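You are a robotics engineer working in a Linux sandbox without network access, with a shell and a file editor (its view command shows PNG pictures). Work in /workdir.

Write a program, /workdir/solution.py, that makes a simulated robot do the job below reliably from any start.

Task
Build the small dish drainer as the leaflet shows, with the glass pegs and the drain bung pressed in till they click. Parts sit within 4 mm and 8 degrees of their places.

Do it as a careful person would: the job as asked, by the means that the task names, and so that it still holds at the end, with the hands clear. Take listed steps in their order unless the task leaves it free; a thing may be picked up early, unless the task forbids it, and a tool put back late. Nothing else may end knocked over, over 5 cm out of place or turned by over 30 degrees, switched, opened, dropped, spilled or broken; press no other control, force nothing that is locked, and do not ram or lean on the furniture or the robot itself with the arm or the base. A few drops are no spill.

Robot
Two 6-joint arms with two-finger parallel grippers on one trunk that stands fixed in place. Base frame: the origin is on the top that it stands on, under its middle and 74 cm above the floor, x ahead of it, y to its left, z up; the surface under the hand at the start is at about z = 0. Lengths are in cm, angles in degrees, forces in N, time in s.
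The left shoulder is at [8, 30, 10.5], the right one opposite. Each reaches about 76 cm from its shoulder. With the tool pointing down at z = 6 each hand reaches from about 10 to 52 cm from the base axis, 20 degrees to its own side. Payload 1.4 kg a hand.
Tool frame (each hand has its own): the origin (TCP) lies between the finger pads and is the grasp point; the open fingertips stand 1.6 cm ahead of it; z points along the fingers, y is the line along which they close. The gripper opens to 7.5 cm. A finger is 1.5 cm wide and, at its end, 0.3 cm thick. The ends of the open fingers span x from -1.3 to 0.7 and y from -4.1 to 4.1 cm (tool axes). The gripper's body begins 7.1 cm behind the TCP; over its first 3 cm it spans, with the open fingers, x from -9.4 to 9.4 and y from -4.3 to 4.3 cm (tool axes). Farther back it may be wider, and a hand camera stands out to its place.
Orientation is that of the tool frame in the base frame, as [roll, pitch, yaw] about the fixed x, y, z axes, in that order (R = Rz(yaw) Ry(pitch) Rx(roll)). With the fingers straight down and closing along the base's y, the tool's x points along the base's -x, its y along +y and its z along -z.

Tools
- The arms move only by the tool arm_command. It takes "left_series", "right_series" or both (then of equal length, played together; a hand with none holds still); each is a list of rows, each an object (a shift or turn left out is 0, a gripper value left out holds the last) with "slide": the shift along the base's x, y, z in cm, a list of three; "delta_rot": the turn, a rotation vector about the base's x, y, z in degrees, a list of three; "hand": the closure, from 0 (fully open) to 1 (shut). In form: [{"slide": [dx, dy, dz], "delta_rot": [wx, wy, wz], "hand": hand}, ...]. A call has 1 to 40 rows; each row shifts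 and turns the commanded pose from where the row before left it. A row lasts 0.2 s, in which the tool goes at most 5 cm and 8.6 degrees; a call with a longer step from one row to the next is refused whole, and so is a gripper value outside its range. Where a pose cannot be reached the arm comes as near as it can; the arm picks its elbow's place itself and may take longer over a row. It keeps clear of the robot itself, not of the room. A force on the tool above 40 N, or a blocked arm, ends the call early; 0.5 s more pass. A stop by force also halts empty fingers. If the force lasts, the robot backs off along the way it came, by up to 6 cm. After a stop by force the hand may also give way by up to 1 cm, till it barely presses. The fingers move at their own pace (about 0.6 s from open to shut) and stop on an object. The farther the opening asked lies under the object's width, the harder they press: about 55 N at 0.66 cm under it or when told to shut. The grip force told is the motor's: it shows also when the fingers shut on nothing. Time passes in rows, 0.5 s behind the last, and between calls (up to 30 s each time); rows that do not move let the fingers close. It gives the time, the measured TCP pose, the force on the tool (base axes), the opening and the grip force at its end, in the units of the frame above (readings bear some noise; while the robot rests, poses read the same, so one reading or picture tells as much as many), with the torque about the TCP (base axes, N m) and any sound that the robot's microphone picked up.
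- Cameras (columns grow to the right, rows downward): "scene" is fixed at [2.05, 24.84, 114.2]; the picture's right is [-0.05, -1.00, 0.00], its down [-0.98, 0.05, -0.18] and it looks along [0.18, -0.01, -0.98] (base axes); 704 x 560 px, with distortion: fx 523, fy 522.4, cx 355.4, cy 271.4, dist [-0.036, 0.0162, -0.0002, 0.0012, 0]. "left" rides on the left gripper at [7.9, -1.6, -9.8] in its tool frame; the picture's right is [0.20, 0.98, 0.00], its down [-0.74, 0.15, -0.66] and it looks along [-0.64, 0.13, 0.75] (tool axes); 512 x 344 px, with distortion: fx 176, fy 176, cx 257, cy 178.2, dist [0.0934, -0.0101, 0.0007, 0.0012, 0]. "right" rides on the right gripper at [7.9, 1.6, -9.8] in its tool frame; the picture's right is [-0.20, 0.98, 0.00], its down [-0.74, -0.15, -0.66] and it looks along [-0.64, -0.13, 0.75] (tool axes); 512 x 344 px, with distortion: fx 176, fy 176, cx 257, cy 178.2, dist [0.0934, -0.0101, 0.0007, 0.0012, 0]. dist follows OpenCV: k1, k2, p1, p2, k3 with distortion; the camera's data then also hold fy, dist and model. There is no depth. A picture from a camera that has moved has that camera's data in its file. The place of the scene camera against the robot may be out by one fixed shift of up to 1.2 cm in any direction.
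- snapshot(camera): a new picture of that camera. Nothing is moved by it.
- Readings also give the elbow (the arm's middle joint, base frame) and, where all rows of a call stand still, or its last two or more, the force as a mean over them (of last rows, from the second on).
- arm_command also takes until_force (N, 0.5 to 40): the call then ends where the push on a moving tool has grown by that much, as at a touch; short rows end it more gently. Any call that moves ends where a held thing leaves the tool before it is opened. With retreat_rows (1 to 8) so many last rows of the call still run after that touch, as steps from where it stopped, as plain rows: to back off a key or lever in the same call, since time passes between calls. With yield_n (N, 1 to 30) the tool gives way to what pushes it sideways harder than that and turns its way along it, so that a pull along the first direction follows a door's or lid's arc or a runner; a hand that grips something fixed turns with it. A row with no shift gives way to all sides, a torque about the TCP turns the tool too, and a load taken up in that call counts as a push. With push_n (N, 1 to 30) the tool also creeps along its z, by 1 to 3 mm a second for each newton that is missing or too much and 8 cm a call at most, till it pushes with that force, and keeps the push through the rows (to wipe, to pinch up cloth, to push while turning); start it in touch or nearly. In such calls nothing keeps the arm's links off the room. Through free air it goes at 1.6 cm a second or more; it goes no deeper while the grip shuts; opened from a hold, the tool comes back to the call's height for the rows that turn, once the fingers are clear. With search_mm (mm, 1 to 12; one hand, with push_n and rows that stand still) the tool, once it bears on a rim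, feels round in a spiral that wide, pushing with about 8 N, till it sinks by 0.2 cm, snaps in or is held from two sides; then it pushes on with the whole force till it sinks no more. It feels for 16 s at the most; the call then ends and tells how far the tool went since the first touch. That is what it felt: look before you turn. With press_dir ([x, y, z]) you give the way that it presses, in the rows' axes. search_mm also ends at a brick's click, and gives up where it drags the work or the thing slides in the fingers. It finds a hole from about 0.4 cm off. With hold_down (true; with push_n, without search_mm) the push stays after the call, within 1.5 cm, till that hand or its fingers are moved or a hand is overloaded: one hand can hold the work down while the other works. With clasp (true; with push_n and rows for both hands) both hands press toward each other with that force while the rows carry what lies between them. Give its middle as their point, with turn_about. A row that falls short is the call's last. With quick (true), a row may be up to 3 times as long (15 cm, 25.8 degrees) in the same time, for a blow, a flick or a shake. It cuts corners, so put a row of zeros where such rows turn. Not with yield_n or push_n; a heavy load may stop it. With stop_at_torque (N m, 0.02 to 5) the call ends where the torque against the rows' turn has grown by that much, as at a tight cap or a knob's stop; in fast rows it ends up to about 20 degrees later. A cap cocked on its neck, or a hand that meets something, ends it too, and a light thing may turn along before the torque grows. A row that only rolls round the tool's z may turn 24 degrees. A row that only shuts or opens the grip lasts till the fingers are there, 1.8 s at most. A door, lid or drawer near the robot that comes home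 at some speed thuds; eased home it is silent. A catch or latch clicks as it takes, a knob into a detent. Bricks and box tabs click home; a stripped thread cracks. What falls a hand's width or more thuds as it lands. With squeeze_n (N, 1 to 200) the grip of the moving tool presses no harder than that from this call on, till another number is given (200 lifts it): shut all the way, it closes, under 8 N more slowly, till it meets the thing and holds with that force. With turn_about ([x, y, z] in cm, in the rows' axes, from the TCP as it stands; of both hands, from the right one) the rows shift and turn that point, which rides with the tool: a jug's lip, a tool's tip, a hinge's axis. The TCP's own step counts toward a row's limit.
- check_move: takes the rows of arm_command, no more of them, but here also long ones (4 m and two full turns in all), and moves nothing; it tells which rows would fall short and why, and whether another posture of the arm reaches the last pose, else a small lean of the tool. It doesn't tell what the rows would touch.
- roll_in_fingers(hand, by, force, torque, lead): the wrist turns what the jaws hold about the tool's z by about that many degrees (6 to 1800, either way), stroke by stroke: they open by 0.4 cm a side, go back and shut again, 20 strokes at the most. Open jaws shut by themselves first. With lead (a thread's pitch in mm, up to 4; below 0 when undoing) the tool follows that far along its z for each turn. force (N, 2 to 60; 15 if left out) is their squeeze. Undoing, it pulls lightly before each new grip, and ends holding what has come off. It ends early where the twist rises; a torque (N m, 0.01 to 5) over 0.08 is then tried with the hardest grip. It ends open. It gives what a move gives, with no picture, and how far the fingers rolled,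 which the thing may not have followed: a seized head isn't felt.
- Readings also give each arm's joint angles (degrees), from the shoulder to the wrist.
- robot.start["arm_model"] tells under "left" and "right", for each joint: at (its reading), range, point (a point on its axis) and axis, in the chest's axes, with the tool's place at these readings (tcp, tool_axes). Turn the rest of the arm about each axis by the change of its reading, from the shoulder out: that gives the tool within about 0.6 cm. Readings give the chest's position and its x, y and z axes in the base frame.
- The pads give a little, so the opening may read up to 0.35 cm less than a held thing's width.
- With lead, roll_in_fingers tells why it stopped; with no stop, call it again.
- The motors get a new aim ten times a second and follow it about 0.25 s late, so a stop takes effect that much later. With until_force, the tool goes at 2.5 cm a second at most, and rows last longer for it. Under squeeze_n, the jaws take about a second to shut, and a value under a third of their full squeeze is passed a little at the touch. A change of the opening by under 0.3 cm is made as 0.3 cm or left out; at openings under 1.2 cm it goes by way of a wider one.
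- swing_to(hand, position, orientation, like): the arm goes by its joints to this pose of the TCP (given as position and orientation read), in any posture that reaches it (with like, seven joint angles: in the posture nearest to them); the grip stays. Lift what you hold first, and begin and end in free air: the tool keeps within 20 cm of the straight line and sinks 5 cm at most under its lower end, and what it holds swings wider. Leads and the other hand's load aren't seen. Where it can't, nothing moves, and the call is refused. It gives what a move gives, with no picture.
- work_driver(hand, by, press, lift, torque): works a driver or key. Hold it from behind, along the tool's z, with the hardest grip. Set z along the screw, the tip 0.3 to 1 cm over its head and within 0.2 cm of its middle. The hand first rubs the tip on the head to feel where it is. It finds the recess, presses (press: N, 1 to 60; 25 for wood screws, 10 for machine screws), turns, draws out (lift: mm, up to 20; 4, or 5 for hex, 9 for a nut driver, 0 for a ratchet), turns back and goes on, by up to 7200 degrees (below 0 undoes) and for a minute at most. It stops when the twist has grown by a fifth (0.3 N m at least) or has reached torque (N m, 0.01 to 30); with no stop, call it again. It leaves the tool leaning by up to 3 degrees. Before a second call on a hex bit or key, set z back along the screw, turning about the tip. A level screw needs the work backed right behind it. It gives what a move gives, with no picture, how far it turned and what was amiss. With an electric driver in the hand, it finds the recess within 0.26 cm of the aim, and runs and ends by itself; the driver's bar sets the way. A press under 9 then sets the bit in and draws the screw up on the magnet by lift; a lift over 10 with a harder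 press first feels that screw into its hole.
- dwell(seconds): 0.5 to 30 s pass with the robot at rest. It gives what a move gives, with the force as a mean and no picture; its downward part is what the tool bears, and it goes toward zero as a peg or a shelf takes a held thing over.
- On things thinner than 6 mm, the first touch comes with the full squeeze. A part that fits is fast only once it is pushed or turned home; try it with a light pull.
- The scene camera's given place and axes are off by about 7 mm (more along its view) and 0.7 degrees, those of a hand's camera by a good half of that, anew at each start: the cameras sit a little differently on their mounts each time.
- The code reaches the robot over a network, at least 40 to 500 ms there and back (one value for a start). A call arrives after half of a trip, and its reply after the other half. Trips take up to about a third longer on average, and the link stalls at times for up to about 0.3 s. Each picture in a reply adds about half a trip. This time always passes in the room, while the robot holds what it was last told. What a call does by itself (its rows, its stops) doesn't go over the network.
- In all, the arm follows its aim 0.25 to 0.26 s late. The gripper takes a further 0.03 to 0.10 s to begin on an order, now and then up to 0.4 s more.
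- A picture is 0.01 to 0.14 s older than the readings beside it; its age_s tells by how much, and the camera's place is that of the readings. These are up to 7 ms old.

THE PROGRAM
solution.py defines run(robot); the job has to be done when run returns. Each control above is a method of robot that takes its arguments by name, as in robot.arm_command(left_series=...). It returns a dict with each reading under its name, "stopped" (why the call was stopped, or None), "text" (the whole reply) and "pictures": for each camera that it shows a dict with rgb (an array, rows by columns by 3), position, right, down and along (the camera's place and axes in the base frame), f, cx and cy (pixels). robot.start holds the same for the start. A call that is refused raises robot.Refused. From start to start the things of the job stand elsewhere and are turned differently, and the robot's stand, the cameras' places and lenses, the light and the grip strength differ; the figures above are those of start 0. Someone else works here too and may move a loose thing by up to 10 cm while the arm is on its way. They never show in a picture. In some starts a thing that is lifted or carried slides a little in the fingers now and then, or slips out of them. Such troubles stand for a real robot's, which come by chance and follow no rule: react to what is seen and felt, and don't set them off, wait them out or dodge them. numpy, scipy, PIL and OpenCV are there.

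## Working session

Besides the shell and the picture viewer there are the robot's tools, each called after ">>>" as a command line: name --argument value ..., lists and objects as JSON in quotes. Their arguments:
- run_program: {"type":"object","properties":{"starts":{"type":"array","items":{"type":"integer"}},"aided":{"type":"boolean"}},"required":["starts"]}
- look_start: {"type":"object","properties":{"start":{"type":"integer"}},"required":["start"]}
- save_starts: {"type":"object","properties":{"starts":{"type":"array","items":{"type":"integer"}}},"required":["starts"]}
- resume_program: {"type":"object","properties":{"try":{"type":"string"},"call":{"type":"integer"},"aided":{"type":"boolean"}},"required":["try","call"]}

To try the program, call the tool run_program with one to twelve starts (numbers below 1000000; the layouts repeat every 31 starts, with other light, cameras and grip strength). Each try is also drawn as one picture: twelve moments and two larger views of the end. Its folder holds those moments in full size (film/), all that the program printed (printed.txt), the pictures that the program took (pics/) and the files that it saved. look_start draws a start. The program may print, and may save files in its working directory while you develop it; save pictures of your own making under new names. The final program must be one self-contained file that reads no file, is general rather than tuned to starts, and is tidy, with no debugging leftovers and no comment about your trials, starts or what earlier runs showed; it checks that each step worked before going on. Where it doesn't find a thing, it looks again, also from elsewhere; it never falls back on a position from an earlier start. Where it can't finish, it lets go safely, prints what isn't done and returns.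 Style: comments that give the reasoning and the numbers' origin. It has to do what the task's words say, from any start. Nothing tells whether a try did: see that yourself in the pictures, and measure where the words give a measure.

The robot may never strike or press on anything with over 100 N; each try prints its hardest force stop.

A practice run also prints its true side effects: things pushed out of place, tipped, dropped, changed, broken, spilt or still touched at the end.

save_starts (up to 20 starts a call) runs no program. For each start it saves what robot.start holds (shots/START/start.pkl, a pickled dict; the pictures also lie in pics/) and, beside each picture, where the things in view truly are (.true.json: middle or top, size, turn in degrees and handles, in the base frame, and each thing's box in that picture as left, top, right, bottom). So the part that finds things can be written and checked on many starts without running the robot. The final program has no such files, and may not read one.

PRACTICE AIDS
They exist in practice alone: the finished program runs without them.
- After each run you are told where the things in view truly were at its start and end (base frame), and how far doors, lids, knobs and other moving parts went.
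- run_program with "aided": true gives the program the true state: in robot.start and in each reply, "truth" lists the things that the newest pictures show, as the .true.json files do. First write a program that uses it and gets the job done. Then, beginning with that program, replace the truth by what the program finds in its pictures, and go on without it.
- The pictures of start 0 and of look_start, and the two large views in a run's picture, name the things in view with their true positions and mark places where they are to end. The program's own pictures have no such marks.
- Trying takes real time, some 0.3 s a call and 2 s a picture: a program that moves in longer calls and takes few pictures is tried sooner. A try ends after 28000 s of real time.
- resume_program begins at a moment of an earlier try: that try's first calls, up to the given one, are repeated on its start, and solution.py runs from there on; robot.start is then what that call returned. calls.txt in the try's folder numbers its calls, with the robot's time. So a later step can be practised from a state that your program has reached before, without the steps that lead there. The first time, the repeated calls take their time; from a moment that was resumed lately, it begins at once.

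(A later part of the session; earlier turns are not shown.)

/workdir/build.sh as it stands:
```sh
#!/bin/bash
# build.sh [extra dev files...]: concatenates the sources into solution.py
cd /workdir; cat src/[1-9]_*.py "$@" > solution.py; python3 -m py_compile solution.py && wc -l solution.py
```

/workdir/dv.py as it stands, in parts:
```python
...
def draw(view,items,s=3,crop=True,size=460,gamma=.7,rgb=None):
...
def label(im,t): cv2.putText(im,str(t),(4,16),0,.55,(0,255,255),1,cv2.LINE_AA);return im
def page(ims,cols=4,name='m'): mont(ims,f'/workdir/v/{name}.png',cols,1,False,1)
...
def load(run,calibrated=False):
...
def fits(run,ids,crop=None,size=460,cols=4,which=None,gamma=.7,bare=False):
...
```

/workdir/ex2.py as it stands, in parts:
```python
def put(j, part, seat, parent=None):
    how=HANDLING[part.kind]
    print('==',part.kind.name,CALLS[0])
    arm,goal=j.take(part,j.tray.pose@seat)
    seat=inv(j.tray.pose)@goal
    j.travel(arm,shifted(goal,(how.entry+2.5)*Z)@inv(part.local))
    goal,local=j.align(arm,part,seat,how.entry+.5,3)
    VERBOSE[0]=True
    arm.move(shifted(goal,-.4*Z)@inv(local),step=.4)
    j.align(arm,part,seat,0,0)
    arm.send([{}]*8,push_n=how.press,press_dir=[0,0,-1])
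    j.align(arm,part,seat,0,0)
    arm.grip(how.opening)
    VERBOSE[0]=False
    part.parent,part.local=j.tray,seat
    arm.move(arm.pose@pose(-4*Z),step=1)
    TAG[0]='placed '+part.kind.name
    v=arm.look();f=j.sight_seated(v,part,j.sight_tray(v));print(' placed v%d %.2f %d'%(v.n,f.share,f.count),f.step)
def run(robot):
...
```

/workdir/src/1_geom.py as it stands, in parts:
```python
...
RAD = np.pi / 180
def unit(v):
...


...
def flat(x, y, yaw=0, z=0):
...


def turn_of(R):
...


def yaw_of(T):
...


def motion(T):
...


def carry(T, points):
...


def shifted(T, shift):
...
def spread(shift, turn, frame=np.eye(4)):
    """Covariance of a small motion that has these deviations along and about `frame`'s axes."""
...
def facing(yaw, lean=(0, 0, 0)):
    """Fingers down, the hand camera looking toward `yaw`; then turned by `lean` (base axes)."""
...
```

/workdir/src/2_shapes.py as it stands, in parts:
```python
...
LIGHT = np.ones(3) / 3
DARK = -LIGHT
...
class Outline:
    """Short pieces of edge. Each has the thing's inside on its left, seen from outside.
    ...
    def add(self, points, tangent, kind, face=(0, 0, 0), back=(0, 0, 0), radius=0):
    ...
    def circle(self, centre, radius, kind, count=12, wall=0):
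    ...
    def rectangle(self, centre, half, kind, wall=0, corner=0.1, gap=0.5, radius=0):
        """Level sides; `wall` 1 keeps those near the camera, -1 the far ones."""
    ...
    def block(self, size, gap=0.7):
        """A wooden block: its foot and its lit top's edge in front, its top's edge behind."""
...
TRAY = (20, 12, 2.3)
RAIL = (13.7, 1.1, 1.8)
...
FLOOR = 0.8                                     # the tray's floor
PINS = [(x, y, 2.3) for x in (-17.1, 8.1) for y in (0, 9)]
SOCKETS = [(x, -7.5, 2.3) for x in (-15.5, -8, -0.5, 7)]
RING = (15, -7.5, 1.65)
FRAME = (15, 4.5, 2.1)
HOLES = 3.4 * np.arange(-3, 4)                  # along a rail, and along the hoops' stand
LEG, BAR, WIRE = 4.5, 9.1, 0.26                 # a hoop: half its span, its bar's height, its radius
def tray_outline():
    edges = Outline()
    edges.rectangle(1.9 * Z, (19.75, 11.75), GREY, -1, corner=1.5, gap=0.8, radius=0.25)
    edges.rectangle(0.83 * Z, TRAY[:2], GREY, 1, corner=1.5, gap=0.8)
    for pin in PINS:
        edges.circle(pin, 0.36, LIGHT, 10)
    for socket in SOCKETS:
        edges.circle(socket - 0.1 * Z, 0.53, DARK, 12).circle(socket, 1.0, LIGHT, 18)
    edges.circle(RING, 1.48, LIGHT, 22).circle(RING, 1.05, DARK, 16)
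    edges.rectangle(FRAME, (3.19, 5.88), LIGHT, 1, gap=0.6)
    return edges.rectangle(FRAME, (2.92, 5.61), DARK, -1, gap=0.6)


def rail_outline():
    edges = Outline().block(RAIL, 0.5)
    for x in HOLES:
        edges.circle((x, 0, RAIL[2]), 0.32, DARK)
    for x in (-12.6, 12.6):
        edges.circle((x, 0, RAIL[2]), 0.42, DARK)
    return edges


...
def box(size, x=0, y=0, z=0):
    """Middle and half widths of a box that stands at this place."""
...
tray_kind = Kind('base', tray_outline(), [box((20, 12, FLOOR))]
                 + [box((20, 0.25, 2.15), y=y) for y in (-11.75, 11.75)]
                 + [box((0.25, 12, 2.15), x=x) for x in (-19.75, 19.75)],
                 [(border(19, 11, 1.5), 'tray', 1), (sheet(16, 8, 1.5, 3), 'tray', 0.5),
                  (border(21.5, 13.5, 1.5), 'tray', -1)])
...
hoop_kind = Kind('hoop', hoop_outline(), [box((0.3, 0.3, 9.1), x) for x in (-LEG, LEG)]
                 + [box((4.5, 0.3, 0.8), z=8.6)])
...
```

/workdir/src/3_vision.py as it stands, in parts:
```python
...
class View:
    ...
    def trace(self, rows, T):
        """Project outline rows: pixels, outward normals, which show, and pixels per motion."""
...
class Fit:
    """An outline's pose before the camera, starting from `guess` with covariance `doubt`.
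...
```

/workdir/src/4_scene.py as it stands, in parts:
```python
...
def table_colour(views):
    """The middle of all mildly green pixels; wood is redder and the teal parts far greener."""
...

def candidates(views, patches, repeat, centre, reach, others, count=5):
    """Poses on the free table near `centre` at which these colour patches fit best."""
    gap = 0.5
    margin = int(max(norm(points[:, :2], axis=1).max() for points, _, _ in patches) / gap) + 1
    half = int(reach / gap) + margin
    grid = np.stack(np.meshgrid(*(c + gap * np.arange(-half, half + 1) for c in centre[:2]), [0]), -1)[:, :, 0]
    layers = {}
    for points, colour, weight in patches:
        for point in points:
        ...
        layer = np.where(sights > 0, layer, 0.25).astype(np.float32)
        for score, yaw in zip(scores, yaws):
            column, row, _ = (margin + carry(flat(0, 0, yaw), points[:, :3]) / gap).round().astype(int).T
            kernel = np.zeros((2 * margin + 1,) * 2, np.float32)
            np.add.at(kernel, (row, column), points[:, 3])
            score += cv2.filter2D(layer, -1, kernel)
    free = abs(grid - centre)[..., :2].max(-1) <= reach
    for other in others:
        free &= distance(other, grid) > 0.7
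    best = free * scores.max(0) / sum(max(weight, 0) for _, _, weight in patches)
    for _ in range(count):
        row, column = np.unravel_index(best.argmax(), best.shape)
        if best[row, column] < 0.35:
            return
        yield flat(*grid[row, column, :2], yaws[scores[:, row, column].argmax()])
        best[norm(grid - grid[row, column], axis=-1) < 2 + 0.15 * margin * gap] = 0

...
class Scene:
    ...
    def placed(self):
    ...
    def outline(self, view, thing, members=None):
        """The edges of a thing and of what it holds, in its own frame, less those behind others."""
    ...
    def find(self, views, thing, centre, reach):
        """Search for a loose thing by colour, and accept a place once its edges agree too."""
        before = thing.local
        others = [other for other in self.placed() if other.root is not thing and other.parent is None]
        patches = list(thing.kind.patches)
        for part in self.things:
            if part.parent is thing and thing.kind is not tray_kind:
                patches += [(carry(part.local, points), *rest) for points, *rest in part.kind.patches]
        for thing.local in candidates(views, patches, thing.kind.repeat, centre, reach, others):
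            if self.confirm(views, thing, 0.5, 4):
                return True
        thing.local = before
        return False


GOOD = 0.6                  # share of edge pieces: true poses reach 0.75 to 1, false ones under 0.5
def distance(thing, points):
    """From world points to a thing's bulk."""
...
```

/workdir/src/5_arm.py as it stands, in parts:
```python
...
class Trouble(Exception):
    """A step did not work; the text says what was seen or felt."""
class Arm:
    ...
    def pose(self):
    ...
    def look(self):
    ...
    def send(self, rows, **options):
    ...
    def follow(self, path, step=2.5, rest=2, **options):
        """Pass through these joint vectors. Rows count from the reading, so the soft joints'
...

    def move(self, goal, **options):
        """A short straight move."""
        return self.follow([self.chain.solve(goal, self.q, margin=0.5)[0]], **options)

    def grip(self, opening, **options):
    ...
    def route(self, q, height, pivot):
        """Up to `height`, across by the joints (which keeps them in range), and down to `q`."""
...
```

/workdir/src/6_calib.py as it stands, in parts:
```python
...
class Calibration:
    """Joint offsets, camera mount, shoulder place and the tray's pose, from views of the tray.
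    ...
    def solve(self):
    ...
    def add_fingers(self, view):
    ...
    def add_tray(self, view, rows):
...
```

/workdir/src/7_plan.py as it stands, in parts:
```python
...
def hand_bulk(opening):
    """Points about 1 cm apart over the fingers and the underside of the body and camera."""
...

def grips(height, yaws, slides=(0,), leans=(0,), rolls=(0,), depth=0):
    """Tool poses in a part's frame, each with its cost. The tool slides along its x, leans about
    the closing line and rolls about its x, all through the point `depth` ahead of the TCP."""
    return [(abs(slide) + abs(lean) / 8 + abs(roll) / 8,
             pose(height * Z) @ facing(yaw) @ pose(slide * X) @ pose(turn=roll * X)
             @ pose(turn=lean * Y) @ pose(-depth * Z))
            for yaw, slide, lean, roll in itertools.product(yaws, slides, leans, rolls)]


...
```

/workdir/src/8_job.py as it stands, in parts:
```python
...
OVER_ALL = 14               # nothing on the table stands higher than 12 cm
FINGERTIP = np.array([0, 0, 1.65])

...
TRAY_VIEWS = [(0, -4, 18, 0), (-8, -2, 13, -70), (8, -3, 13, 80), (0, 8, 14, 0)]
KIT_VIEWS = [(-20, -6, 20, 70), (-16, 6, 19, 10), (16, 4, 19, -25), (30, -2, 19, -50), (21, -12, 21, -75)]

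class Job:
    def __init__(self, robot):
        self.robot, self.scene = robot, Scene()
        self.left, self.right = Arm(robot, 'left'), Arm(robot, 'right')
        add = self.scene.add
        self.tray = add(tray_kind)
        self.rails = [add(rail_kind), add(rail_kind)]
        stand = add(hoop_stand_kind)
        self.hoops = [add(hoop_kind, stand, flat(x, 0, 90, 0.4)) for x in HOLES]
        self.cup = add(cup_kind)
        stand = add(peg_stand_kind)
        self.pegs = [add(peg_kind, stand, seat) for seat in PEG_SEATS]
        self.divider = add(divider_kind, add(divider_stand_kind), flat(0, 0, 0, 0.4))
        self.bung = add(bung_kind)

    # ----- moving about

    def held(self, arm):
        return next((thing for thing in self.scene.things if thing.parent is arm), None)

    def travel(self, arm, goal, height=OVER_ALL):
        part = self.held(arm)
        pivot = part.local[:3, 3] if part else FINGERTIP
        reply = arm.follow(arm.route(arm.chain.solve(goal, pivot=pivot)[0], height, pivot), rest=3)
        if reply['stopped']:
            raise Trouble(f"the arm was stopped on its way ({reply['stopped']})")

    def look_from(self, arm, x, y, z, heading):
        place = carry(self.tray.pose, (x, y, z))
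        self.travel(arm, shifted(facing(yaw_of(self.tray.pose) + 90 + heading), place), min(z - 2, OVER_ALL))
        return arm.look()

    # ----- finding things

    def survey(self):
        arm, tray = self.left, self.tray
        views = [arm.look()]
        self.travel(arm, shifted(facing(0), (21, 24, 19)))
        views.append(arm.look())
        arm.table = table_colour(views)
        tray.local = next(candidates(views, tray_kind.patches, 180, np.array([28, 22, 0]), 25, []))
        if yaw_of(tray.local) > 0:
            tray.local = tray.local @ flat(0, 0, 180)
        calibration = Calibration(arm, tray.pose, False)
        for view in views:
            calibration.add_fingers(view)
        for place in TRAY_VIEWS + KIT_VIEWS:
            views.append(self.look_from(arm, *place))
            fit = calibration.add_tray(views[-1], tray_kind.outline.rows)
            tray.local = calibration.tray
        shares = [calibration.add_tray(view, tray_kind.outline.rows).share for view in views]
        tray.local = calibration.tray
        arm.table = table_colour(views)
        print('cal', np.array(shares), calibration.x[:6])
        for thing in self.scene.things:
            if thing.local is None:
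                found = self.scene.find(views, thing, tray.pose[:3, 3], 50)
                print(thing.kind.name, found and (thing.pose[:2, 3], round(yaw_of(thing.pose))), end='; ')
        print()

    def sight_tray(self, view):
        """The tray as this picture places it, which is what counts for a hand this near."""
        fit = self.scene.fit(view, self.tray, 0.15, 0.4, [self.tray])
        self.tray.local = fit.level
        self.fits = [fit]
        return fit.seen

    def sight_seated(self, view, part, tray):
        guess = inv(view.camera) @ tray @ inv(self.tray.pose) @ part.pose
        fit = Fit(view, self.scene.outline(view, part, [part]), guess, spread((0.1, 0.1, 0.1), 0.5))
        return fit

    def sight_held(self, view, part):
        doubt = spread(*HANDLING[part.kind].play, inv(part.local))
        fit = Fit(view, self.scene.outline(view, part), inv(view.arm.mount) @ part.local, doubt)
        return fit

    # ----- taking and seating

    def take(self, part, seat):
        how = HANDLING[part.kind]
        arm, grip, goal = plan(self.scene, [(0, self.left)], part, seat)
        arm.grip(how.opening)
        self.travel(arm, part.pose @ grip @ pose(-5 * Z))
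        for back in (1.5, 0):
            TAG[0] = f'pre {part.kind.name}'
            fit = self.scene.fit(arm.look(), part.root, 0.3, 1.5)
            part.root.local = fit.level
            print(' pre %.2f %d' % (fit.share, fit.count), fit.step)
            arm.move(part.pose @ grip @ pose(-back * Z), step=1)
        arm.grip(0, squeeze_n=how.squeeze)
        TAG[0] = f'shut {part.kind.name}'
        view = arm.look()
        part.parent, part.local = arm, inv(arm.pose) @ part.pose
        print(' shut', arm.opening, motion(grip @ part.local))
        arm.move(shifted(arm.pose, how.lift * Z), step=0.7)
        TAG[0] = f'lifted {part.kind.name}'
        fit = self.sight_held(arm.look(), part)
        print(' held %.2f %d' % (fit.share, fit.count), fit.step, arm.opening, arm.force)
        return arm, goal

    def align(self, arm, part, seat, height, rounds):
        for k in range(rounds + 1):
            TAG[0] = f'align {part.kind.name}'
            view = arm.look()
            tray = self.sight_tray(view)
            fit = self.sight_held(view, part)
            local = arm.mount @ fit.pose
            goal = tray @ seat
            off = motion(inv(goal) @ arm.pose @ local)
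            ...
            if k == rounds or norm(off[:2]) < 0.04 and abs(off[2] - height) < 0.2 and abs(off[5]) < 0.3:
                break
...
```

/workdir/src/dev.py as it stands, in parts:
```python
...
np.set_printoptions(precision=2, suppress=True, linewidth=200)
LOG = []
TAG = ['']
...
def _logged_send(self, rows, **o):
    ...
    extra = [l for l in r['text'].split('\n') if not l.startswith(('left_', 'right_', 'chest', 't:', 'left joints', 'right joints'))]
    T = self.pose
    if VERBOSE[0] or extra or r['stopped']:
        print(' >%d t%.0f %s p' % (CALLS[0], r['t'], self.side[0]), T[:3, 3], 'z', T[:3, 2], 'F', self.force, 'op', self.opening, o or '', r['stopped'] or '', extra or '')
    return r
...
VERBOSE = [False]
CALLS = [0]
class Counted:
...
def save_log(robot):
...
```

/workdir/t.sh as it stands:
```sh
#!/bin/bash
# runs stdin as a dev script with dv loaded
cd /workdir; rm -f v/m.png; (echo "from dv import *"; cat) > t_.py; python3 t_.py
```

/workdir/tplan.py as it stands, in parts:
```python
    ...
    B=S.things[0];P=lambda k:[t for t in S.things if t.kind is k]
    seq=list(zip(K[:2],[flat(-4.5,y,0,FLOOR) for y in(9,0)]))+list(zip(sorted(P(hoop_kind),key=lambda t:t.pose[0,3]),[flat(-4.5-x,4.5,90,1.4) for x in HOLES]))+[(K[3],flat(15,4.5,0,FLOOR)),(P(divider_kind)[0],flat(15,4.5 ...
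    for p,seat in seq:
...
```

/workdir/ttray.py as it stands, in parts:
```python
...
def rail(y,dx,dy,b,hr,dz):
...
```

```bash
cd /workdir && python3 - <<'E'
import re
def sub(f,a,b):
    s=open(f).read(); assert a in s,(f,a); open(f,'w').write(s.replace(a,b))
f='src/2_shapes.py'
sub(f,'PINS = [(x, y, 2.3)','PINS = [(x, y, 2.1)')
sub(f,'SOCKETS = [(x, -7.5, 2.3)','SOCKETS = [(x, -7.5, 2.08)')
sub(f,'RING = (15, -7.5, 1.65)','RING = (15, -7.5, 1.48)')
sub(f,'FRAME = (15, 4.5, 2.1)','FRAME = (15, 4.5, 1.88)')
sub(f,'edges.rectangle(1.9 * Z, (19.75, 11.75)','edges.rectangle(1.68 * Z, (19.75, 11.75)')
sub(f,'edges.rectangle(0.83 * Z, TRAY[:2]','edges.rectangle(0.8 * Z, (20, 11.95)')
sub(f,'edges.circle(pin, 0.36, LIGHT, 10)','edges.circle(pin, 0.38, LIGHT, 10)')
sub(f,'socket - 0.1 * Z, 0.53','socket - 0.06 * Z, 0.52')
sub(f,'.circle(RING, 1.05, DARK, 16)','.circle(RING - 0.06 * Z, 1.05, DARK, 16)')
sub(f,'(3.19, 5.88)','(3.18, 5.86)');sub(f,'(2.92, 5.61)','(2.91, 5.59)')
sub(f,'edges = Outline().block(RAIL, 0.5)','edges = Outline().block(np.add(RAIL, (0.03, 0.03, 0)), 0.5)')
sub(f,'edges.circle((x, 0, RAIL[2]), 0.32, DARK)','edges.circle((x, 0, RAIL[2] - 0.07), 0.3, DARK)')
sub(f,'edges.circle((x, 0, RAIL[2]), 0.42, DARK)','edges.circle((x, 0, RAIL[2] - 0.07), 0.41, DARK)')
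sub(f,'box((20, 0.25, 2.15)','box((20, 0.25, 1.95)');sub(f,'box((0.25, 12, 2.15)','box((0.25, 12, 1.95)')
sub('src/4_scene.py','free &= distance(other, grid) > 0.7','free &= distance(other, grid) > berth')
sub('src/4_scene.py','def candidates(views, patches, repeat, centre, reach, others, count=5):','def candidates(views, patches, repeat, centre, reach, others=(), berth=0, count=5):')
sub('src/4_scene.py','''        for thing.local in candidates(views, patches, thing.kind.repeat, centre, reach, others):''','''        berth = min(thing.kind.boxes[0][1][:2]) - 0.5
        for thing.local in candidates(views, patches, thing.kind.repeat, centre, reach, others, berth):''')
E
./t.sh <<'E'
r,arms,view,L=load('010_start1',True)
v=view(38);a=v.arm
o=[]
for roll in (-40,-30,-20,-10,0,10,20,30,40):
  l=[]
  for lean in (-20,0,20):
    g=grips(BAR,(0,),(0,),(lean,),(roll,),.4)[0][1];T=inv(a.mount)@inv(g)
    at,n,seen,J=v.trace(hoop_kind.outline.rows,T);C=inv(J[seen].T@J[seen]/.5+inv(spread((.3,.05,.15),(3,2.5,1),g)))
    sd=[]
    for x in(-LEG,LEG):
        A=np.c_[np.eye(3),RAD*np.cross(np.eye(3),[x,0,0]).T];sd+=list(np.sqrt(np.diag(A@C@A.T))[:2]*10)
    l.append('%d %s'%(seen.sum(),np.array(sd)))
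    if lean==0 and roll%20==0:o.append(label(draw(v,[(hoop_kind.outline,T)],crop=(240,130,240),size=280),roll))
  print(roll,l)
page(o,5)
E
```

```text
-40 ['71 [1.2  1.14 1.2  0.64]', '68 [0.53 1.32 0.53 0.59]', '64 [0.2  1.01 0.2  0.39]']
-30 ['70 [1.35 1.09 1.35 0.62]', '67 [0.58 1.21 0.58 0.57]', '61 [0.22 0.9  0.22 0.36]']
-20 ['69 [1.53 0.99 1.53 0.58]', '65 [0.69 1.13 0.69 0.54]', '57 [0.25 0.81 0.25 0.33]']
-10 ['64 [1.87 0.87 1.87 0.5 ]', '60 [0.92 1.03 0.92 0.48]', '48 [0.3  0.73 0.3  0.45]']
0 ['57 [2.1  0.57 2.1  0.36]', '45 [1.34 0.73 1.34 0.78]', '44 [0.68 0.94 0.68 1.44]']
10 ['58 [2.21 0.18 2.21 0.22]', '44 [1.64 0.22 1.64 0.83]', '44 [0.84 0.46 0.84 1.04]']
20 ['58 [2.18 0.37 2.18 0.27]', '48 [1.24 0.86 1.24 0.52]', '44 [0.62 1.41 0.62 1.95]']
30 ['61 [2.04 0.75 2.04 0.43]', '55 [0.95 1.22 0.95 0.53]', '44 [0.51 1.94 0.51 2.48]']
40 ['63 [1.82 1.02 1.82 0.56]', '58 [0.78 1.41 0.78 0.61]', '48 [0.24 0.91 0.24 0.52]']
```

View /workdir/v/m.png

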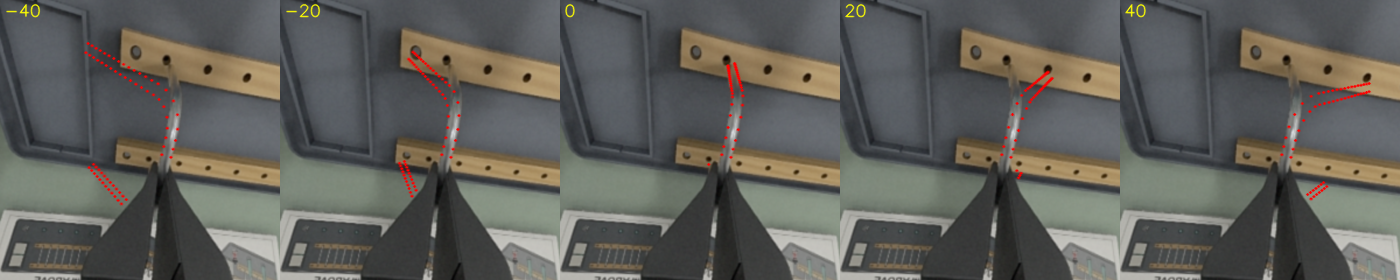

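```bash
cd /workdir && cat > sub.py <<'E'
def sub(f,a,b,n=1):
    import glob
    f=glob.glob(f'/workdir/src/{f}_*.py')[0] if isinstance(f,int) else f
    s=open(f).read(); assert a in s,(f,a); assert n==0 or s.count(a)==n,(f,a,s.count(a)); open(f,'w').write(s.replace(a,b))
def between(f,a,b,new):
    import glob
    f=glob.glob(f'/workdir/src/{f}_*.py')[0] if isinstance(f,int) else f
    s=open(f).read(); i=s.index(a); j=s.index(b,i+1) if b else len(s); open(f,'w').write(s[:i]+new+s[j:])
E
python3 - <<'E'
from sub import *
between(7,'def grips(',None,'''def grips(height, yaws, leans, rolls=(0,), slides=(0,), depth=0):
    """Tool poses in a part's frame, each with its cost; the first of each choice is the best.
    The tool slides along its x, rolls about that, and leans about the closing line, all through
    the point `depth` ahead of the TCP, which comes to lie at `height`."""
    return sorted(((abs(lean - leans[0]) / 8 + abs(roll - rolls[0]) / 8 + abs(slide - slides[0]),
                    pose(height * Z) @ facing(yaw) @ pose(slide * X, roll * X)
                    @ pose(turn=lean * Y) @ pose(-depth * Z))
                   for yaw, lean, roll, slide in itertools.product(yaws, leans, rolls, slides)),
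                  key=lambda grip: grip[0])


class Handling:
    """`width` between the pads, `opening` on the way in and out, `lift` that frees the part from
    where it stands, `entry` by which it sinks into its seat, and `press` (N) that sends it home."""

    def __init__(self, grips, width, opening, lift, entry, press, squeeze=200):
        self.grips, self.width, self.opening, self.squeeze = grips, width, opening, squeeze
        self.lift, self.entry, self.press = lift, entry, press


ROUND = range(0, 360, 20)
LEANS = (20, 10, 30, 0, 40, -10, 50, -20)   # leaning, the camera sees a tall part from the side
HANDLING = {
    rail_kind: Handling(grips(0.45, (0, 180), (0, 10, -10, 20, -20), slides=(0, 2, -2, 4, -4), depth=1.6),
                        2.2, 3.2, 2.5, 1.5, 8),
    hoop_kind: Handling(grips(BAR, (0, 180), LEANS, (-25, -15, -35, 0, 25), depth=0.4),
                        0.5, 2.6, 3.2, 1.8, 10),
    cup_kind: Handling(grips(7.3, (90, 270), (10, 0, 20, 30, -10, -20), slides=(0, 1.5, -1.5)),
                       5.6, 7.3, 2.5, 1.1, 8, squeeze=25),
    divider_kind: Handling(grips(7.7, (0, 180), LEANS, depth=0.8), 0.4, 2.6, 2.4, 8.3, 10),
    peg_kind: Handling(grips(9.0, ROUND, LEANS, depth=0.4), 1.4, 3.2, 1.8, 1.3, 28),
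    bung_kind: Handling(grips(1.45, ROUND, (0, 10, -10), depth=1.6), 1.4, 3.4, 2.0, 0.7, 28)}


def clearance(scene, points, ignore):
    others = [thing for thing in scene.placed() if thing not in ignore]
    return min(distance(thing, points).min() for thing in others)


def plan(scene, arms, part, seat):
    """The arm, the grip and the part's final pose that suit both the taking and the seating."""
    how = HANDLING[part.kind]
    bulk = hand_bulk(how.opening)
    goals = [seat @ flat(0, 0, yaw) for yaw in range(0, 360, max(20, part.kind.repeat))]
    known = {}

    def strain(arm, place, grip, rise):
        """What speaks against holding the part so at `place` and `rise` above it."""
        T = place @ grip
        key = arm, rise, (T.round(3) + 0).tobytes()
        if key not in known:
            known[key] = np.inf
            room = min(clearance(scene, carry(shifted(T, up * Z), bulk), [part]) for up in (0, 2))
            if room > 0.1:
                q, miss = arm.chain.solve(T)
                tilt = arm.chain.solve(shifted(T, rise * Z), q, inv(grip)[:3, 3])[1]
                if miss < 0.05 and tilt < 1.2:
                    known[key] = 8 * max(0, 1 - room) + (q[5] / 90) ** 4 + 6 * tilt
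        return known[key]

    best = (np.inf,)
    for extra, arm in arms:
        for cost, grip in how.grips:
            if extra + cost < best[0]:
                cost += extra + strain(arm, part.pose, grip, how.lift)
                for goal in goals:
                    if cost < best[0]:
                        total = cost + strain(arm, goal, grip, how.entry + 0.5)
                        if total < best[0]:
                            best = total, arm, grip, goal
    if best[0] == np.inf:
        raise Trouble(f'no grip on the {part.kind.name} can be reached')
    return best[1:]
''')
sub(5,'''    def move(self, goal, **options):
        """A short straight move."""
        return self.follow([self.chain.solve(goal, self.q, margin=0.5)[0]], **options)
''','''    def move(self, goal, pivot=(0, 0, 0), **options):
        """A straight move, solved every 2 cm."""
        count = 1 + int(norm((goal - self.pose)[:3, 3]) / 2)
        back, path = motion(inv(goal) @ self.pose), [self.q]
        for left in np.linspace(1, 0, count + 1)[1:]:
            path.append(self.chain.solve(goal @ pose(*left * back.reshape(2, 3)), path[-1], pivot, 0.5)[0])
        return self.follow(path[1:], **options)
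''')
between(8,'    # ----- moving about',None,'''    # ----- moving about

    def held(self, arm):
        return next((thing for thing in self.scene.things if thing.parent is arm), None)

    def pivot(self, arm):
        """The lowest point that travels with the hand, in the tool frame."""
        part = self.held(arm)
        return part.local[:3, 3] if part else FINGERTIP

    def travel(self, arm, goal, height=OVER_ALL):
        pivot = self.pivot(arm)
        reply = arm.follow(arm.route(arm.chain.solve(goal, pivot=pivot)[0], height, pivot), rest=3)
        if reply['stopped']:
            raise Trouble(f"the arm was stopped on its way ({reply['stopped']})")

    def hover(self, arm, goal):
        """Look down on where the tool is to go, from over all things and a little behind."""
        rise = OVER_ALL - carry(goal, self.pivot(arm))[2]
        self.travel(arm, shifted(goal, rise * (Z + 0.25 * unit(goal[:3, 0] * (1, 1, 0)))))
        return arm.look()

    def look_from(self, arm, x, y, z, heading):
        place = carry(self.tray.pose, (x, y, z))
        self.travel(arm, shifted(facing(yaw_of(self.tray.pose) + 90 + heading), place), min(z - 2, OVER_ALL))
        return arm.look()

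    def look_at(self, arm, point):
        way = (point - arm.shoulder) * (1, 1, 0)
        place = arm.shoulder * (1, 1, 0) + unit(way) * np.clip(norm(way) - 5, 16, 42)
        return self.hover(arm, shifted(facing(np.arctan2(way[1], way[0]) / RAD), place + 6 * Z))

    # ----- finding things

    def survey(self):
        arm, tray = self.left, self.tray
        views = [arm.look()]
        self.travel(arm, shifted(facing(0), (21, 24, 19)))
        views.append(arm.look())
        arm.table = table_colour(views)
        tray.local = next(candidates(views, tray_kind.patches, 180, np.array([28, 22, 0]), 25, []))
        if yaw_of(tray.local) > 0:
            tray.local = tray.local @ flat(0, 0, 180)
        calibration = Calibration(arm, tray.pose, False)
        for view in views:
            calibration.add_fingers(view)
        for place in TRAY_VIEWS + KIT_VIEWS:
            views.append(self.look_from(arm, *place))
            calibration.add_tray(views[-1], tray_kind.outline.rows)
            tray.local = calibration.tray
        shares = [calibration.add_tray(view, tray_kind.outline.rows).share for view in views]
        tray.local = calibration.tray
        arm.table = table_colour(views)
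        say('cal', np.array(shares), calibration.x[:6])  #D
        for thing in self.scene.things:
            if thing.local is None:
                found = self.scene.find(views, thing, tray.pose[:3, 3], 50)
                say(thing.kind.name, found and (thing.pose[:2, 3], round(yaw_of(thing.pose))), end='; ')  #D
        say()  #D

    def search(self, arm, thing):
        """Look for a thing round its last place, and then over the whole table."""
        say(' SEARCH', thing.kind.name)  #D
        views, middle = [], self.tray.pose[:3, 3]
        if thing.local is not None:
            centre = thing.pose[:3, 3]
            for aside in (0 * X, 9 * Y, -9 * Y, -9 * X):
                views.append(self.look_at(arm, centre + aside))
                if self.scene.find(views, thing, centre, 13):
                    return
        for x, y in ((0, -30), (0, -42), (-14, -32), (12, -32), (17, -15), (17, 15), (0, 32)):
            views.append(self.look_at(arm, middle + (x, y, 0)))
            if self.scene.find(views[-3:], thing, middle + (x, y, 0), 22):
                return
        raise Trouble(f'the {thing.kind.name} was not found')

    def sight(self, view, thing, shift, turn, members=None):
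        """Take a loose thing's place from this picture, which is what counts for a hand this near."""
        fit = self.scene.fit(view, thing, shift, turn, members)
        say(' v%d %s %.2f %d' % (view.n, thing.kind.name, fit.share, fit.count), fit.step, end='')  #D
        if fit.share < GOOD:
            raise Moved(thing)
        thing.local = fit.level
        return fit.seen

    def sight_site(self, view, site, slack=1):
        """The tray's pose as the parts that form the seat show it."""
        tray = self.sight(view, self.tray, 0.2 * slack, 0.5 * slack,
                          [self.tray] + [rail for rail in self.rails if rail.parent is self.tray])
        if site:
            fit = Fit(view, self.scene.outline(view, self.tray, site), inv(view.camera) @ tray,
                      spread((0.12, 0.12, 0.03), (0.05, 0.05, 0.7), inv(self.tray.pose) @ site[0].pose))
            say(' site %.2f %d' % (fit.share, fit.count), fit.step, end='')  #D
            if fit.share > GOOD:
                return view.camera @ fit.pose
        return tray

    def sight_held(self, view, part):
        """The part's pose in the hand."""
        tool, guess = inv(part.local), inv(view.arm.mount) @ part.local
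        rows, spin = self.scene.outline(view, part), part.kind.repeat > 1
        kept = Fit(view, rows, guess, spread(0.05, (0.3, 0.3, 0.3 * spin + 0.01), tool))
        slid = Fit(view, rows, guess, spread((0.3, 0.05, 0.3), (2, 3, 0.8), tool))
        say(' held %.2f %d' % (kept.share, kept.count), kept.step, 'slid %.2f' % slid.share, slid.step, end='')  #D
        return view.arm.mount @ kept.pose

    # ----- taking and seating

    def take(self, part, seat):
        how, root = HANDLING[part.kind], part.root
        arm, grip, goal = plan(self.scene, [(0, self.left)], part, seat)
        arm.grip(how.opening)
        TAG[0] = f'hover {part.kind.name}'  #D
        self.sight(self.hover(arm, part.pose @ grip), root, 0.5, 3)
        top = max((middle + half)[2] for middle, half in part.kind.boxes)
        self.travel(arm, shifted(part.pose @ grip, (top + 0.8 - carry(grip, FINGERTIP)[2]) * Z))
        TAG[0] = f'near {part.kind.name}'  #D
        self.sight(arm.look(), root, 0.25, 1.5)
        if arm.move(part.pose @ grip, step=0.7, until_force=TOUCH)['stopped']:
            raise Trouble('the fingers met something on their way down')
        arm.move(part.pose @ grip)
        arm.grip(0, squeeze_n=how.squeeze)
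        TAG[0] = f'shut {part.kind.name}'  #D
        view = arm.look()
        say()  #D
        seen = self.sight(view, root, 0.15, 1)
        part.parent, part.local = arm, inv(arm.pose) @ seen @ inv(root.pose) @ part.pose
        say(' shut', arm.opening, motion(part.local @ grip), 'lean', turn_of(inv(facing(0)) @ pose(turn=-yaw_of(grip @ pose(turn=180 * Y)) * Z) @ grip))  #D
        arm.move(shifted(arm.pose, how.lift * Z), self.pivot(arm), step=0.5)
        TAG[0] = f'lifted {part.kind.name}'  #D
        self.sight_held(arm.look(), part)
        say(arm.opening, arm.force)  #D
        return arm, goal

    def gauge(self, arm, part, seat, site):
        """The seat, the part's pose in the hand, and how far the one is from the other."""
        view = arm.look()
        goal, local = self.sight_site(view, site) @ seat, self.sight_held(view, part)
        off = motion(inv(goal) @ arm.pose @ local)
        say(' off', off)  #D
        return goal, local, off

    def align(self, arm, part, seat, site, height):
        for attempt in range(4):
            TAG[0] = f'align {part.kind.name}'  #D
            goal, local, off = self.gauge(arm, part, seat, site)
            if attempt == 3 or norm(off[:2]) < 0.06 and abs(off[2] - height) < 0.2:
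                return goal, local
            arm.move(shifted(goal, height * Z) @ inv(local), local[:3, 3], step=0.7)
''')
sub(8,"FINGERTIP = np","TOUCH = 14\nFINGERTIP = np")
sub(8,"class Job:",'''class Moved(Trouble):
    def __init__(self, thing):
        super().__init__(f'the {thing.kind.name} is not at its place')
        self.thing = thing


class Job:''')
sub('src/dev.py',"LOG = []","say = print\nLOG = []")
sub('src/dev.py',"    T = self.pose\n","    T = self.pose\n    extra += [f'{k}={v}' for k, v in r.items() if not k.startswith(('left_', 'right_', 'chest')) and k not in ('t', 'text', 'stopped', 'pictures', 'truth')]\n")
E
cat > ex3.py <<'E'
def put(j, part, seat, site=()):
    how=HANDLING[part.kind]
    print('==',part.kind.name,CALLS[0])
    if part.root.local is None: j.search(j.left,part.root)
    for k in range(3):
        try:
            arm,goal=j.take(part,j.tray.pose@seat);break
        except Moved as m: print(m);j.search(j.left,m.thing)
    seat=inv(j.tray.pose)@goal
    TAG[0]='over '+part.kind.name
    v=j.hover(arm,goal@inv(part.local));j.sight_site(v,site,3);j.sight_held(v,part);print()
    j.travel(arm,shifted(j.tray.pose@seat,(how.entry+1.5)*Z)@inv(part.local))
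    goal,local=j.align(arm,part,seat,site,how.entry+.5)
    VERBOSE[0]=True
    arm.move(shifted(goal,-.3*Z)@inv(local),local[:3,3],step=.3,until_force=TOUCH)
    TAG[0]='down '+part.kind.name
    j.gauge(arm,part,seat,site)
    r=arm.send([{}]*8,push_n=how.press,press_dir=[0,0,-1])
    TAG[0]='pressed '+part.kind.name
    j.gauge(arm,part,seat,site)
    arm.grip(how.opening)
    VERBOSE[0]=False
    part.parent,part.local=j.tray,seat
    arm.move(shifted(arm.pose,4*Z),step=1)
    TAG[0]='placed '+part.kind.name
    v=arm.look();T=j.sight_site(v,())
    f=Fit(v,j.scene.outline(v,part,[part]),inv(v.camera)@T@seat,spread(.2,1));print(' placed v%d %.2f %d'%(v.n,f.share,f.count),f.step)
def run(robot):
    robot=Counted(robot)
    try:
        j=Job(robot);j.survey()
        put(j,j.cup,flat(15,4.5,0,FLOOR))
        put(j,j.divider,flat(15,4.5,0,FLOOR+.25),[j.cup])
        for p,(x,y,z) in list(zip(j.pegs,SOCKETS))[:2]:put(j,p,flat(x,y,0,FLOOR))
        put(j,j.bung,flat(15,-7.5,0,FLOOR))
    finally: save_log(robot)
E
./build.sh src/dev.py ex3.py; sed -i "s/flat(-4.5-x,4.5,90,1.4)/flat(-4.5-x,4.5,90,.8)/; s/flat(15,4.5,0,1.35)/flat(15,4.5,0,1.05)/; s/flat(x,y,0,1.1)/flat(x,y,0,.8)/" tplan.py; python3 tplan.py "(0,1,5,23)"
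```

```text
1195 solution.py
0 rai 62/90>91 t0, rai -64/-89>91 t0, hoo 33/100>1 t10, hoo 37/100>1 t10, hoo 41/100>1 t10, hoo 45/100>1 t19, hoo 48/100>1 t19, hoo 48/105>5 t26, hoo 54/109>9 t31, cup 52/4>1 t0, div 4/-57>-88 t19, peg 7/-34>51 t10, peg -94/-154>-48 t19, peg 87/65>-88 t19, peg -79/-134>-108 t19, bun 8/-60>-148 t0 8s
1 rai 62/91>89 t0, rai -60/-92>89 t0, hoo 14/85>0 t14, hoo 12/85>0 t0, hoo 17/85>0 t0, hoo 21/85>0 t0, hoo 31/82>-3 t17, hoo 31/85>0 t10, hoo 35/85>0 t10, cup 55/3>0 t10, div -23/-87>-90 t10, peg -75/-140>109 t20, peg -60/-120>-10 t19, peg -82/-140>-50 t20, peg -67/-120>-70 t19, bun -5/-79>-150 t0 7s
5 rai 59/89>78 t0, rai -72/-89>78 t0, hoo 14/90>-13 t17, hoo 19/90>-13 t17, hoo 23/90>-13 t17, hoo 23/92>-11 t10, hoo 27/92>-11 t10, hoo 31/92>-11 t10, hoo 35/92>-11 t19, cup 48/8>-11 t10, div -51/-107>-101 t10, peg -84/-139>118 t19, peg -66/-119>-21 t20, peg -91/-139>-1 t19, peg -74/-119>-21 t20, bun -2/-80>-101 t10 7s
23 rai 55/87>86 t0, rai -64/-90>86 t0, hoo 7/83>-3 t14, hoo 5/83>-3 t0, hoo 10/83>-3 t0, hoo 21/80>-5 t17, hoo 25/80>-5 t17, hoo 25/83>-3 t10, hoo 30/83>-3 t10, cup 59/0>-3 t10, div -1/-53>-93 t19, peg -71/-134>126 t20, peg -75/-134>-33 t20, peg -100/-154>-73 t19, peg -83/-134>-93 t20, bun -7/-79>-153 t0 7s
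```

```bash
cd /workdir && python3 - <<'E'
from sub import *
sub(7,"LEANS = (20, 10, 30, 0, 40, -10, 50, -20)   # leaning, the camera sees a tall part from the side","LEANS = (-10, 0, -20, -30, 10, -40, 20, -50)     # below 0 is outward, which eases the wrist")
sub(7,"(10, 0, 20, 30, -10, -20)","LEANS")
sub(7,"0.5, 2.6, 3.2, 1.8, 10","0.5, 2.2, 3.2, 1.8, 10")
E
./build.sh src/dev.py ex3.py; python3 tplan.py "(0,1,5,23)"
```

```text
1195 solution.py
0 rai 62/90>91 t0, rai -64/-89>91 t0, hoo 37/95>-4 t24, hoo 41/95>-4 t24, hoo 41/100>1 t10, hoo 47/92>-7 t33, hoo 48/100>1 t19, hoo 52/100>1 t30, hoo 54/100>1 t30, cup 56/4>1 t10, div 4/-57>-88 t19, peg 7/-34>51 t10, peg -7/-54>31 t10, peg 1/-34>11 t10, peg 5/-34>-28 t10, bun 8/-60>-148 t0 6s
1 rai 62/91>89 t0, rai -60/-92>89 t0, hoo 12/82>-3 t17, hoo 17/82>-3 t17, hoo 22/82>-3 t17, hoo 27/82>-3 t17, hoo 31/82>-3 t17, hoo 35/79>-6 t24, hoo 39/79>-6 t24, cup 65/3>0 t10, div -23/-87>-90 t10, peg 9/-40>49 t10, peg 3/-40>29 t10, peg 4/-40>9 t10, peg -1/-40>-30 t10, bun -5/-79>-150 t0 6s
5 rai 59/89>78 t0, rai -72/-89>78 t0, hoo 14/90>-13 t17, hoo 19/90>-13 t17, hoo 23/90>-13 t17, hoo 27/90>-13 t17, hoo 30/87>-16 t24, hoo 34/87>-16 t24, hoo 36/84>-19 t33, cup 58/8>-11 t10, div -51/-107>-101 t10, peg 1/-39>58 t10, peg -2/-39>38 t10, peg -4/-39>38 t10, peg -8/-39>-1 t10, bun -2/-80>-101 t10 6s
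23 rai 55/87>86 t0, rai -64/-90>86 t0, hoo 5/80>-5 t17, hoo 10/80>-5 t17, hoo 16/80>-5 t17, hoo 21/80>-5 t17, hoo 25/80>-5 t17, hoo 29/77>-8 t24, hoo 33/77>-8 t24, cup 69/0>-3 t10, div -1/-53>-93 t19, peg -6/-54>46 t10, peg 7/-34>26 t10, peg 7/-34>6 t10, peg 1/-34>-13 t10, bun -7/-79>-153 t0 7s
```

>>> run_program --starts '[1]'

```text
start 1: the program crashed; ended at 148 s after 72 calls; force stops 0; side effects: none; picture: runs/011_start1/film.png
truly, at the start (base frame, cm): drainer base middle [26.7, 31.4, 1.2], turned -91.0 degrees; drainer rail middle [42.9, 47.7, 0.9], turned -88.0 degrees; drainer rail middle [44.8, 12.3, 0.9], turned -92.0 degrees; plate hoop middle [12.7, 63.9, 5.1], turned -5.0 degrees; plate hoop middle [16.1, 63.6, 5.1], turned -5.0 degrees; plate hoop middle [19.5, 63.3, 5.1], turned -5.0 degrees; plate hoop middle [22.8, 63.0, 5.1], turned -5.0 degrees; plate hoop middle [26.2, 62.8, 5.1], turned -5.0 degrees; plate hoop middle [29.6, 62.5, 5.1], turned -5.0 degrees; plate hoop middle [33.0, 62.2, 5.1], turned -5.0 degrees; cutlery cup middle [19.4, 4.5, 4.3], turned -87.0 degrees; cup divider middle [25.8, -5.5, 5.7], turned -83.0 degrees; glass peg middle [32.9, 6.3, 5.6], turned -90.0 degrees; glass peg middle [38.5, 6.3, 5.6], turned -90.0 degrees; glass peg middle [32.9, 0.7, 5.6], turned -90.0 degrees; glass peg middle [38.5, 0.7, 5.6], turned -90.0 degrees
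truly, at the end (base frame, cm): drainer base middle [26.7, 31.4, 1.2], turned -91.0 degrees; drainer rail middle [42.9, 47.7, 0.9], turned -88.0 degrees; drainer rail middle [44.8, 12.3, 0.9], turned -92.0 degrees; plate hoop middle [12.7, 63.9, 5.1], turned -5.0 degrees; plate hoop middle [16.1, 63.6, 5.1], turned -5.0 degrees; plate hoop middle [19.5, 63.3, 5.1], turned -5.0 degrees; plate hoop middle [22.8, 63.0, 5.1], turned -5.0 degrees; plate hoop middle [26.2, 62.8, 5.1], turned -5.0 degrees; plate hoop middle [29.6, 62.5, 5.1], turned -5.0 degrees; plate hoop middle [33.0, 62.2, 5.1], turned -5.0 degrees; cutlery cup middle [31.3, 16.4, 5.6], turned -92.0 degrees; cup divider middle [25.8, -5.5, 5.7], turned -83.0 degrees; glass peg middle [32.9, 6.3, 5.6], turned -90.0 degrees; glass peg middle [38.5, 6.3, 5.6], turned -90.0 degrees; glass peg middle [32.9, 0.7, 5.6], turned -90.0 degrees; glass peg middle [38.5, 0.7, 5.6], turned -90.0 degrees
oints allow a turn about the tool's z of=[120.0, -120.0]"]
 >57 t118 l p [14.08  2.11 15.54] z [-0.    0.01 -1.  ] F [ 1.1 -2.7  0.8] op 2.57   ["left joints allow a turn about the tool's z of=[120.0, -120.0]"]
 >59 t122 l p [22.13  7.59 15.84] z [ 0.  0. -1.] F [-0.8  0.6 -0.1] op 2.57   ["left joints allow a turn about the tool's z of=[120.0, -120.0]"]
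 >61 t126 l p [22.87 -3.66 15.67] z [ 0.05 -0.1  -0.99] F [-1.8  3.2 -1.4] op 2.57   ["left joints allow a turn about the tool's z of=[120.0, -120.0]"]
 >63 t130 l p [10.87  7.15 15.57] z [ 0.    0.01 -1.  ] F [ 1.  -2.7  0.9] op 2.57   ["left joints allow a turn about the tool's z of=[120.0, -120.0]"]
 >65 t135 l p [32.92  4.64 15.73] z [ 0.07 -0.07 -0.99] F [-2.6  3.2 -1.9] op 2.57   ["left joints allow a turn about the tool's z of=[120.0, -120.0]"]
 >67 t138 l p [36.38 19.2  15.47] z [ 0.01 -0.   -1.  ] F [ 2.9 -1.2  0.7] op 2.57   ["left joints allow a turn about the tool's z of=[120.0, -120.0]"]
 >69 t143 l p [36.26 43.67 15.78] z [ 0.03  0.01 -1.  ] F [-2.7 -0.8 -1.8] op 2.57   ["left joints allow a turn about the tool's z of=[120.0, -120.0]"]
 >71 t147 l p [22.55 57.28 15.71] z [ 0.01  0.01 -1.  ] F [1.6 2.4 1.2] op 2.57   ["left joints allow a turn about the tool's z of=[120.0, -120.0]"]
Traceback (most recent call last):
  File "solution.py", line 1166, in put
    arm,goal=j.take(part,j.tray.pose@seat);break
             ~~~~~~^^^^^^^^^^^^^^^^^^^^^^^
  File "solution.py", line 1083, in take
    self.sight(self.hover(arm, part.pose @ grip), root, 0.5, 3)
    ~~~~~~~~~~^^^^^^^^^^^^^^^^^^^^^^^^^^^^^^^^^^^^^^^^^^^^^^^^^
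  File "solution.py", line 1051, in sight
    raise Moved(thing)
<run_path>.Moved: the divider stand is not at its place

During handling of the above exception, another exception occurred:

Traceback (most recent call last):
  File "solution.py", line 1192, in run
    put(j,j.divider,flat(15,4.5,0,FLOOR+.25),[j.cup])
    ~~~^^^^^^^^^^^^^^^^^^^^^^^^^^^^^^^^^^^^^^^^^^^^^^
  File "solution.py", line 1167, in put
    except Moved as m: print(m);j.search(j.left,m.thing)
                                ~~~~~~~~^^^^^^^^^^^^^^^^
  File "solution.py", line 1044, in search
    raise Trouble(f'the {thing.kind.name} was not found')
<run_path>.Trouble: the divider stand was not found
```

```bash
cd /workdir && python3 - <<'E'
from sub import *
sub('src/dev.py',"say = print\n","_say = open('say.txt', 'w')\ndef say(*a, **k): print(*a, **k, file=_say, flush=True)\n")
sub('src/dev.py',"not k.startswith(('left_', 'right_', 'chest'))","not k.startswith(('left', 'right', 'chest'))")
sub('src/dev.py',"        print(' >%d","        say(' >%d")
E
sed -i 's/print(/say(/g' ex3.py; sed 's/\["left joints allow[^"]*"\]//' runs/011_start1/printed.txt | grep -v '^ >[0-9]* t.*op [0-9.]* *$' | cut -c1-250 | head -40; grep '^ >4[0-9]' runs/011_start1/printed.txt | cut -c1-150
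```

```text
cal [0.97 0.99 0.99 0.99 0.99 0.99 0.99 0.99 0.98 0.89 1.  ] [ 0.15  0.55 -0.32  1.55  0.96 -2.02]
rail (array([42.35, 48.03]), 92); rail (array([44.2 , 12.64]), 88); hoop stand (array([22.37, 63.44]), 175); cup (array([18.77,  4.75]), 93); peg stand (array([35.16,  3.87]), 0); divider stand (array([25.25, -5.23]), 90); bung (array([18.41, -6.42])
== cup 21
 v11 cup 0.93 134 [ 0.04 -0.34 -0.09 -0.08  0.    0.39] >25 t60 l p [19.13  4.67 10.72] z [ 0.18  0.01 -0.98] F [0.  0.3 1.5] op 7.5   
 v12 cup 0.91 134 [-0.03 -0.04 -0.1  -0.13  0.01  0.  ] >27 t64 l p [19.05  4.78  7.59] z [ 0.18  0.01 -0.98] F [0.4 0.4 0.4] op 7.5 {'until_force': 14}  
 >29 t67 l p [19.19  4.84  7.23] z [ 0.17  0.01 -0.98] F [-0.7 -0.5  0.2] op 5.56 {'squeeze_n': 25}  

 v13 cup 0.88 81 [ 0.06 -0.02 -0.09 -0.23  0.01  0.43] shut 5.56 [ 0.17  0.03 -0.04  0.01 -0.21 -0.57] lean [  0. -10.   0.]
 held 0.89 81 [ 0.02 -0.01 -0.01 -0.05 -0.08  0.03] slid 0.90 [ 0.08 -0.01 -0.02 -0.06 -0.55  0.11]5.56 [-0.4  0.4 -2.9]
 v15 base 1.00 69 [ 0.05  0.03  0.    0.03  0.01 -0.01] held 0.76 80 [ 0.    0.    0.04 -0.14 -0.06 -0.07] slid 0.80 [ 0.03  0.01  0.06 -0.17 -0.27 -0.12]
 v16 base 1.00 66 [ 0.06  0.16  0.01  0.08 -0.   -0.05] held 0.70 80 [ 0.02  0.01 -0.    0.   -0.14 -0.04] slid 0.74 [ 0.13  0.   -0.02 -0.   -0.95  0.04] off [ 0.11  0.65  2.58  0.98 -0.45 -0.33]
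 v17 base 0.98 60 [-0.08  0.04  0.01  0.09  0.04  0.06] held 0.72 80 [ 0.02  0.01 -0.    0.03 -0.14 -0.05] slid 0.75 [ 0.11  0.01 -0.01  0.03 -0.81  0.01] off [-0.08  0.03  1.58 -0.15  0.14 -0.11]
 v18 base 1.00 60 [-0.01  0.05  0.02  0.08  0.05  0.07] held 0.72 80 [ 0.02  0.01 -0.    0.03 -0.16 -0.04] slid 0.76 [ 0.13  0.01 -0.01  0.02 -0.97  0.03] off [ 0.01 -0.    1.58 -0.17  0.14 -0.  ]
 >41 t87 l p [31.32 16.61  8.4 ] z [ 0.2  -0.01 -0.98] F [0.1 0.5 2. ] op 5.56 {'until_force': 14} stopped in row 9 (left hand): the force on the tool changed by as much as was asked; the commanded pose now lies on the row's line, as far along as the
 v19 base 0.92 74 [ 0.01  0.01  0.    0.05  0.05 -0.16] held 0.19 80 [-0.05 -0.02  0.   -0.01 -0.01  0.3 ] slid 0.60 [ 0.14  0.84  0.19  7.5  -0.92  0.08] off [-0.04 -0.79  0.33 -1.64  0.36 -0.04]
 >43 t90 l p [31.33 16.64  8.36] z [ 0.2  -0.01 -0.98] F [-1.1  1.2  6.7] op 5.56 {'push_n': 8, 'press_dir': [0, 0, -1]}  
 v20 base 0.93 74 [-0.03 -0.01 -0.01  0.05  0.06  0.07] held 0.31 80 [-0.05 -0.04  0.03 -0.13  0.    0.38] slid 0.54 [-0.07  0.08  0.51  2.83  0.28 -0.59] off [-0.05 -0.83  0.32 -1.83  0.41 -0.01]
 v21 base 0.96 75 [-0.03  0.03  0.05  0.12  0.08  0.04] placed v21 0.68 127 [ 0.02  0.03  0.36  1.51  0.89 -2.85]
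== divider 47
 v22 divider stand 0.59 88 [-0.28  0.08  0.02  0.1   0.05 -1.89]the divider stand is not at its place
 SEARCH divider stand
Traceback (most recent call last):
  File "solution.py", line 1166, in put
    arm,goal=j.take(part,j.tray.pose@seat);break
             ~~~~~~^^^^^^^^^^^^^^^^^^^^^^^
  File "solution.py", line 1083, in take
    self.sight(self.hover(arm, part.pose @ grip), root, 0.5, 3)
    ~~~~~~~~~~^^^^^^^^^^^^^^^^^^^^^^^^^^^^^^^^^^^^^^^^^^^^^^^^^
  File "solution.py", line 1051, in sight
    raise Moved(thing)
<run_path>.Moved: the divider stand is not at its place

During handling of the above exception, another exception occurred:

Traceback (most recent call last):
  File "solution.py", line 1192, in run
 >41 t87 l p [31.32 16.61  8.4 ] z [ 0.2  -0.01 -0.98] F [0.1 0.5 2. ] op 5.56 {'until_force': 14} stopped in row 9 (left hand): the force on the tool
```

```bash
cd /workdir && ./t.sh <<'E'
fits('011_start1',[13,18,19,21,22,23],size=720,cols=2)
E
```

```text
(no output)
```

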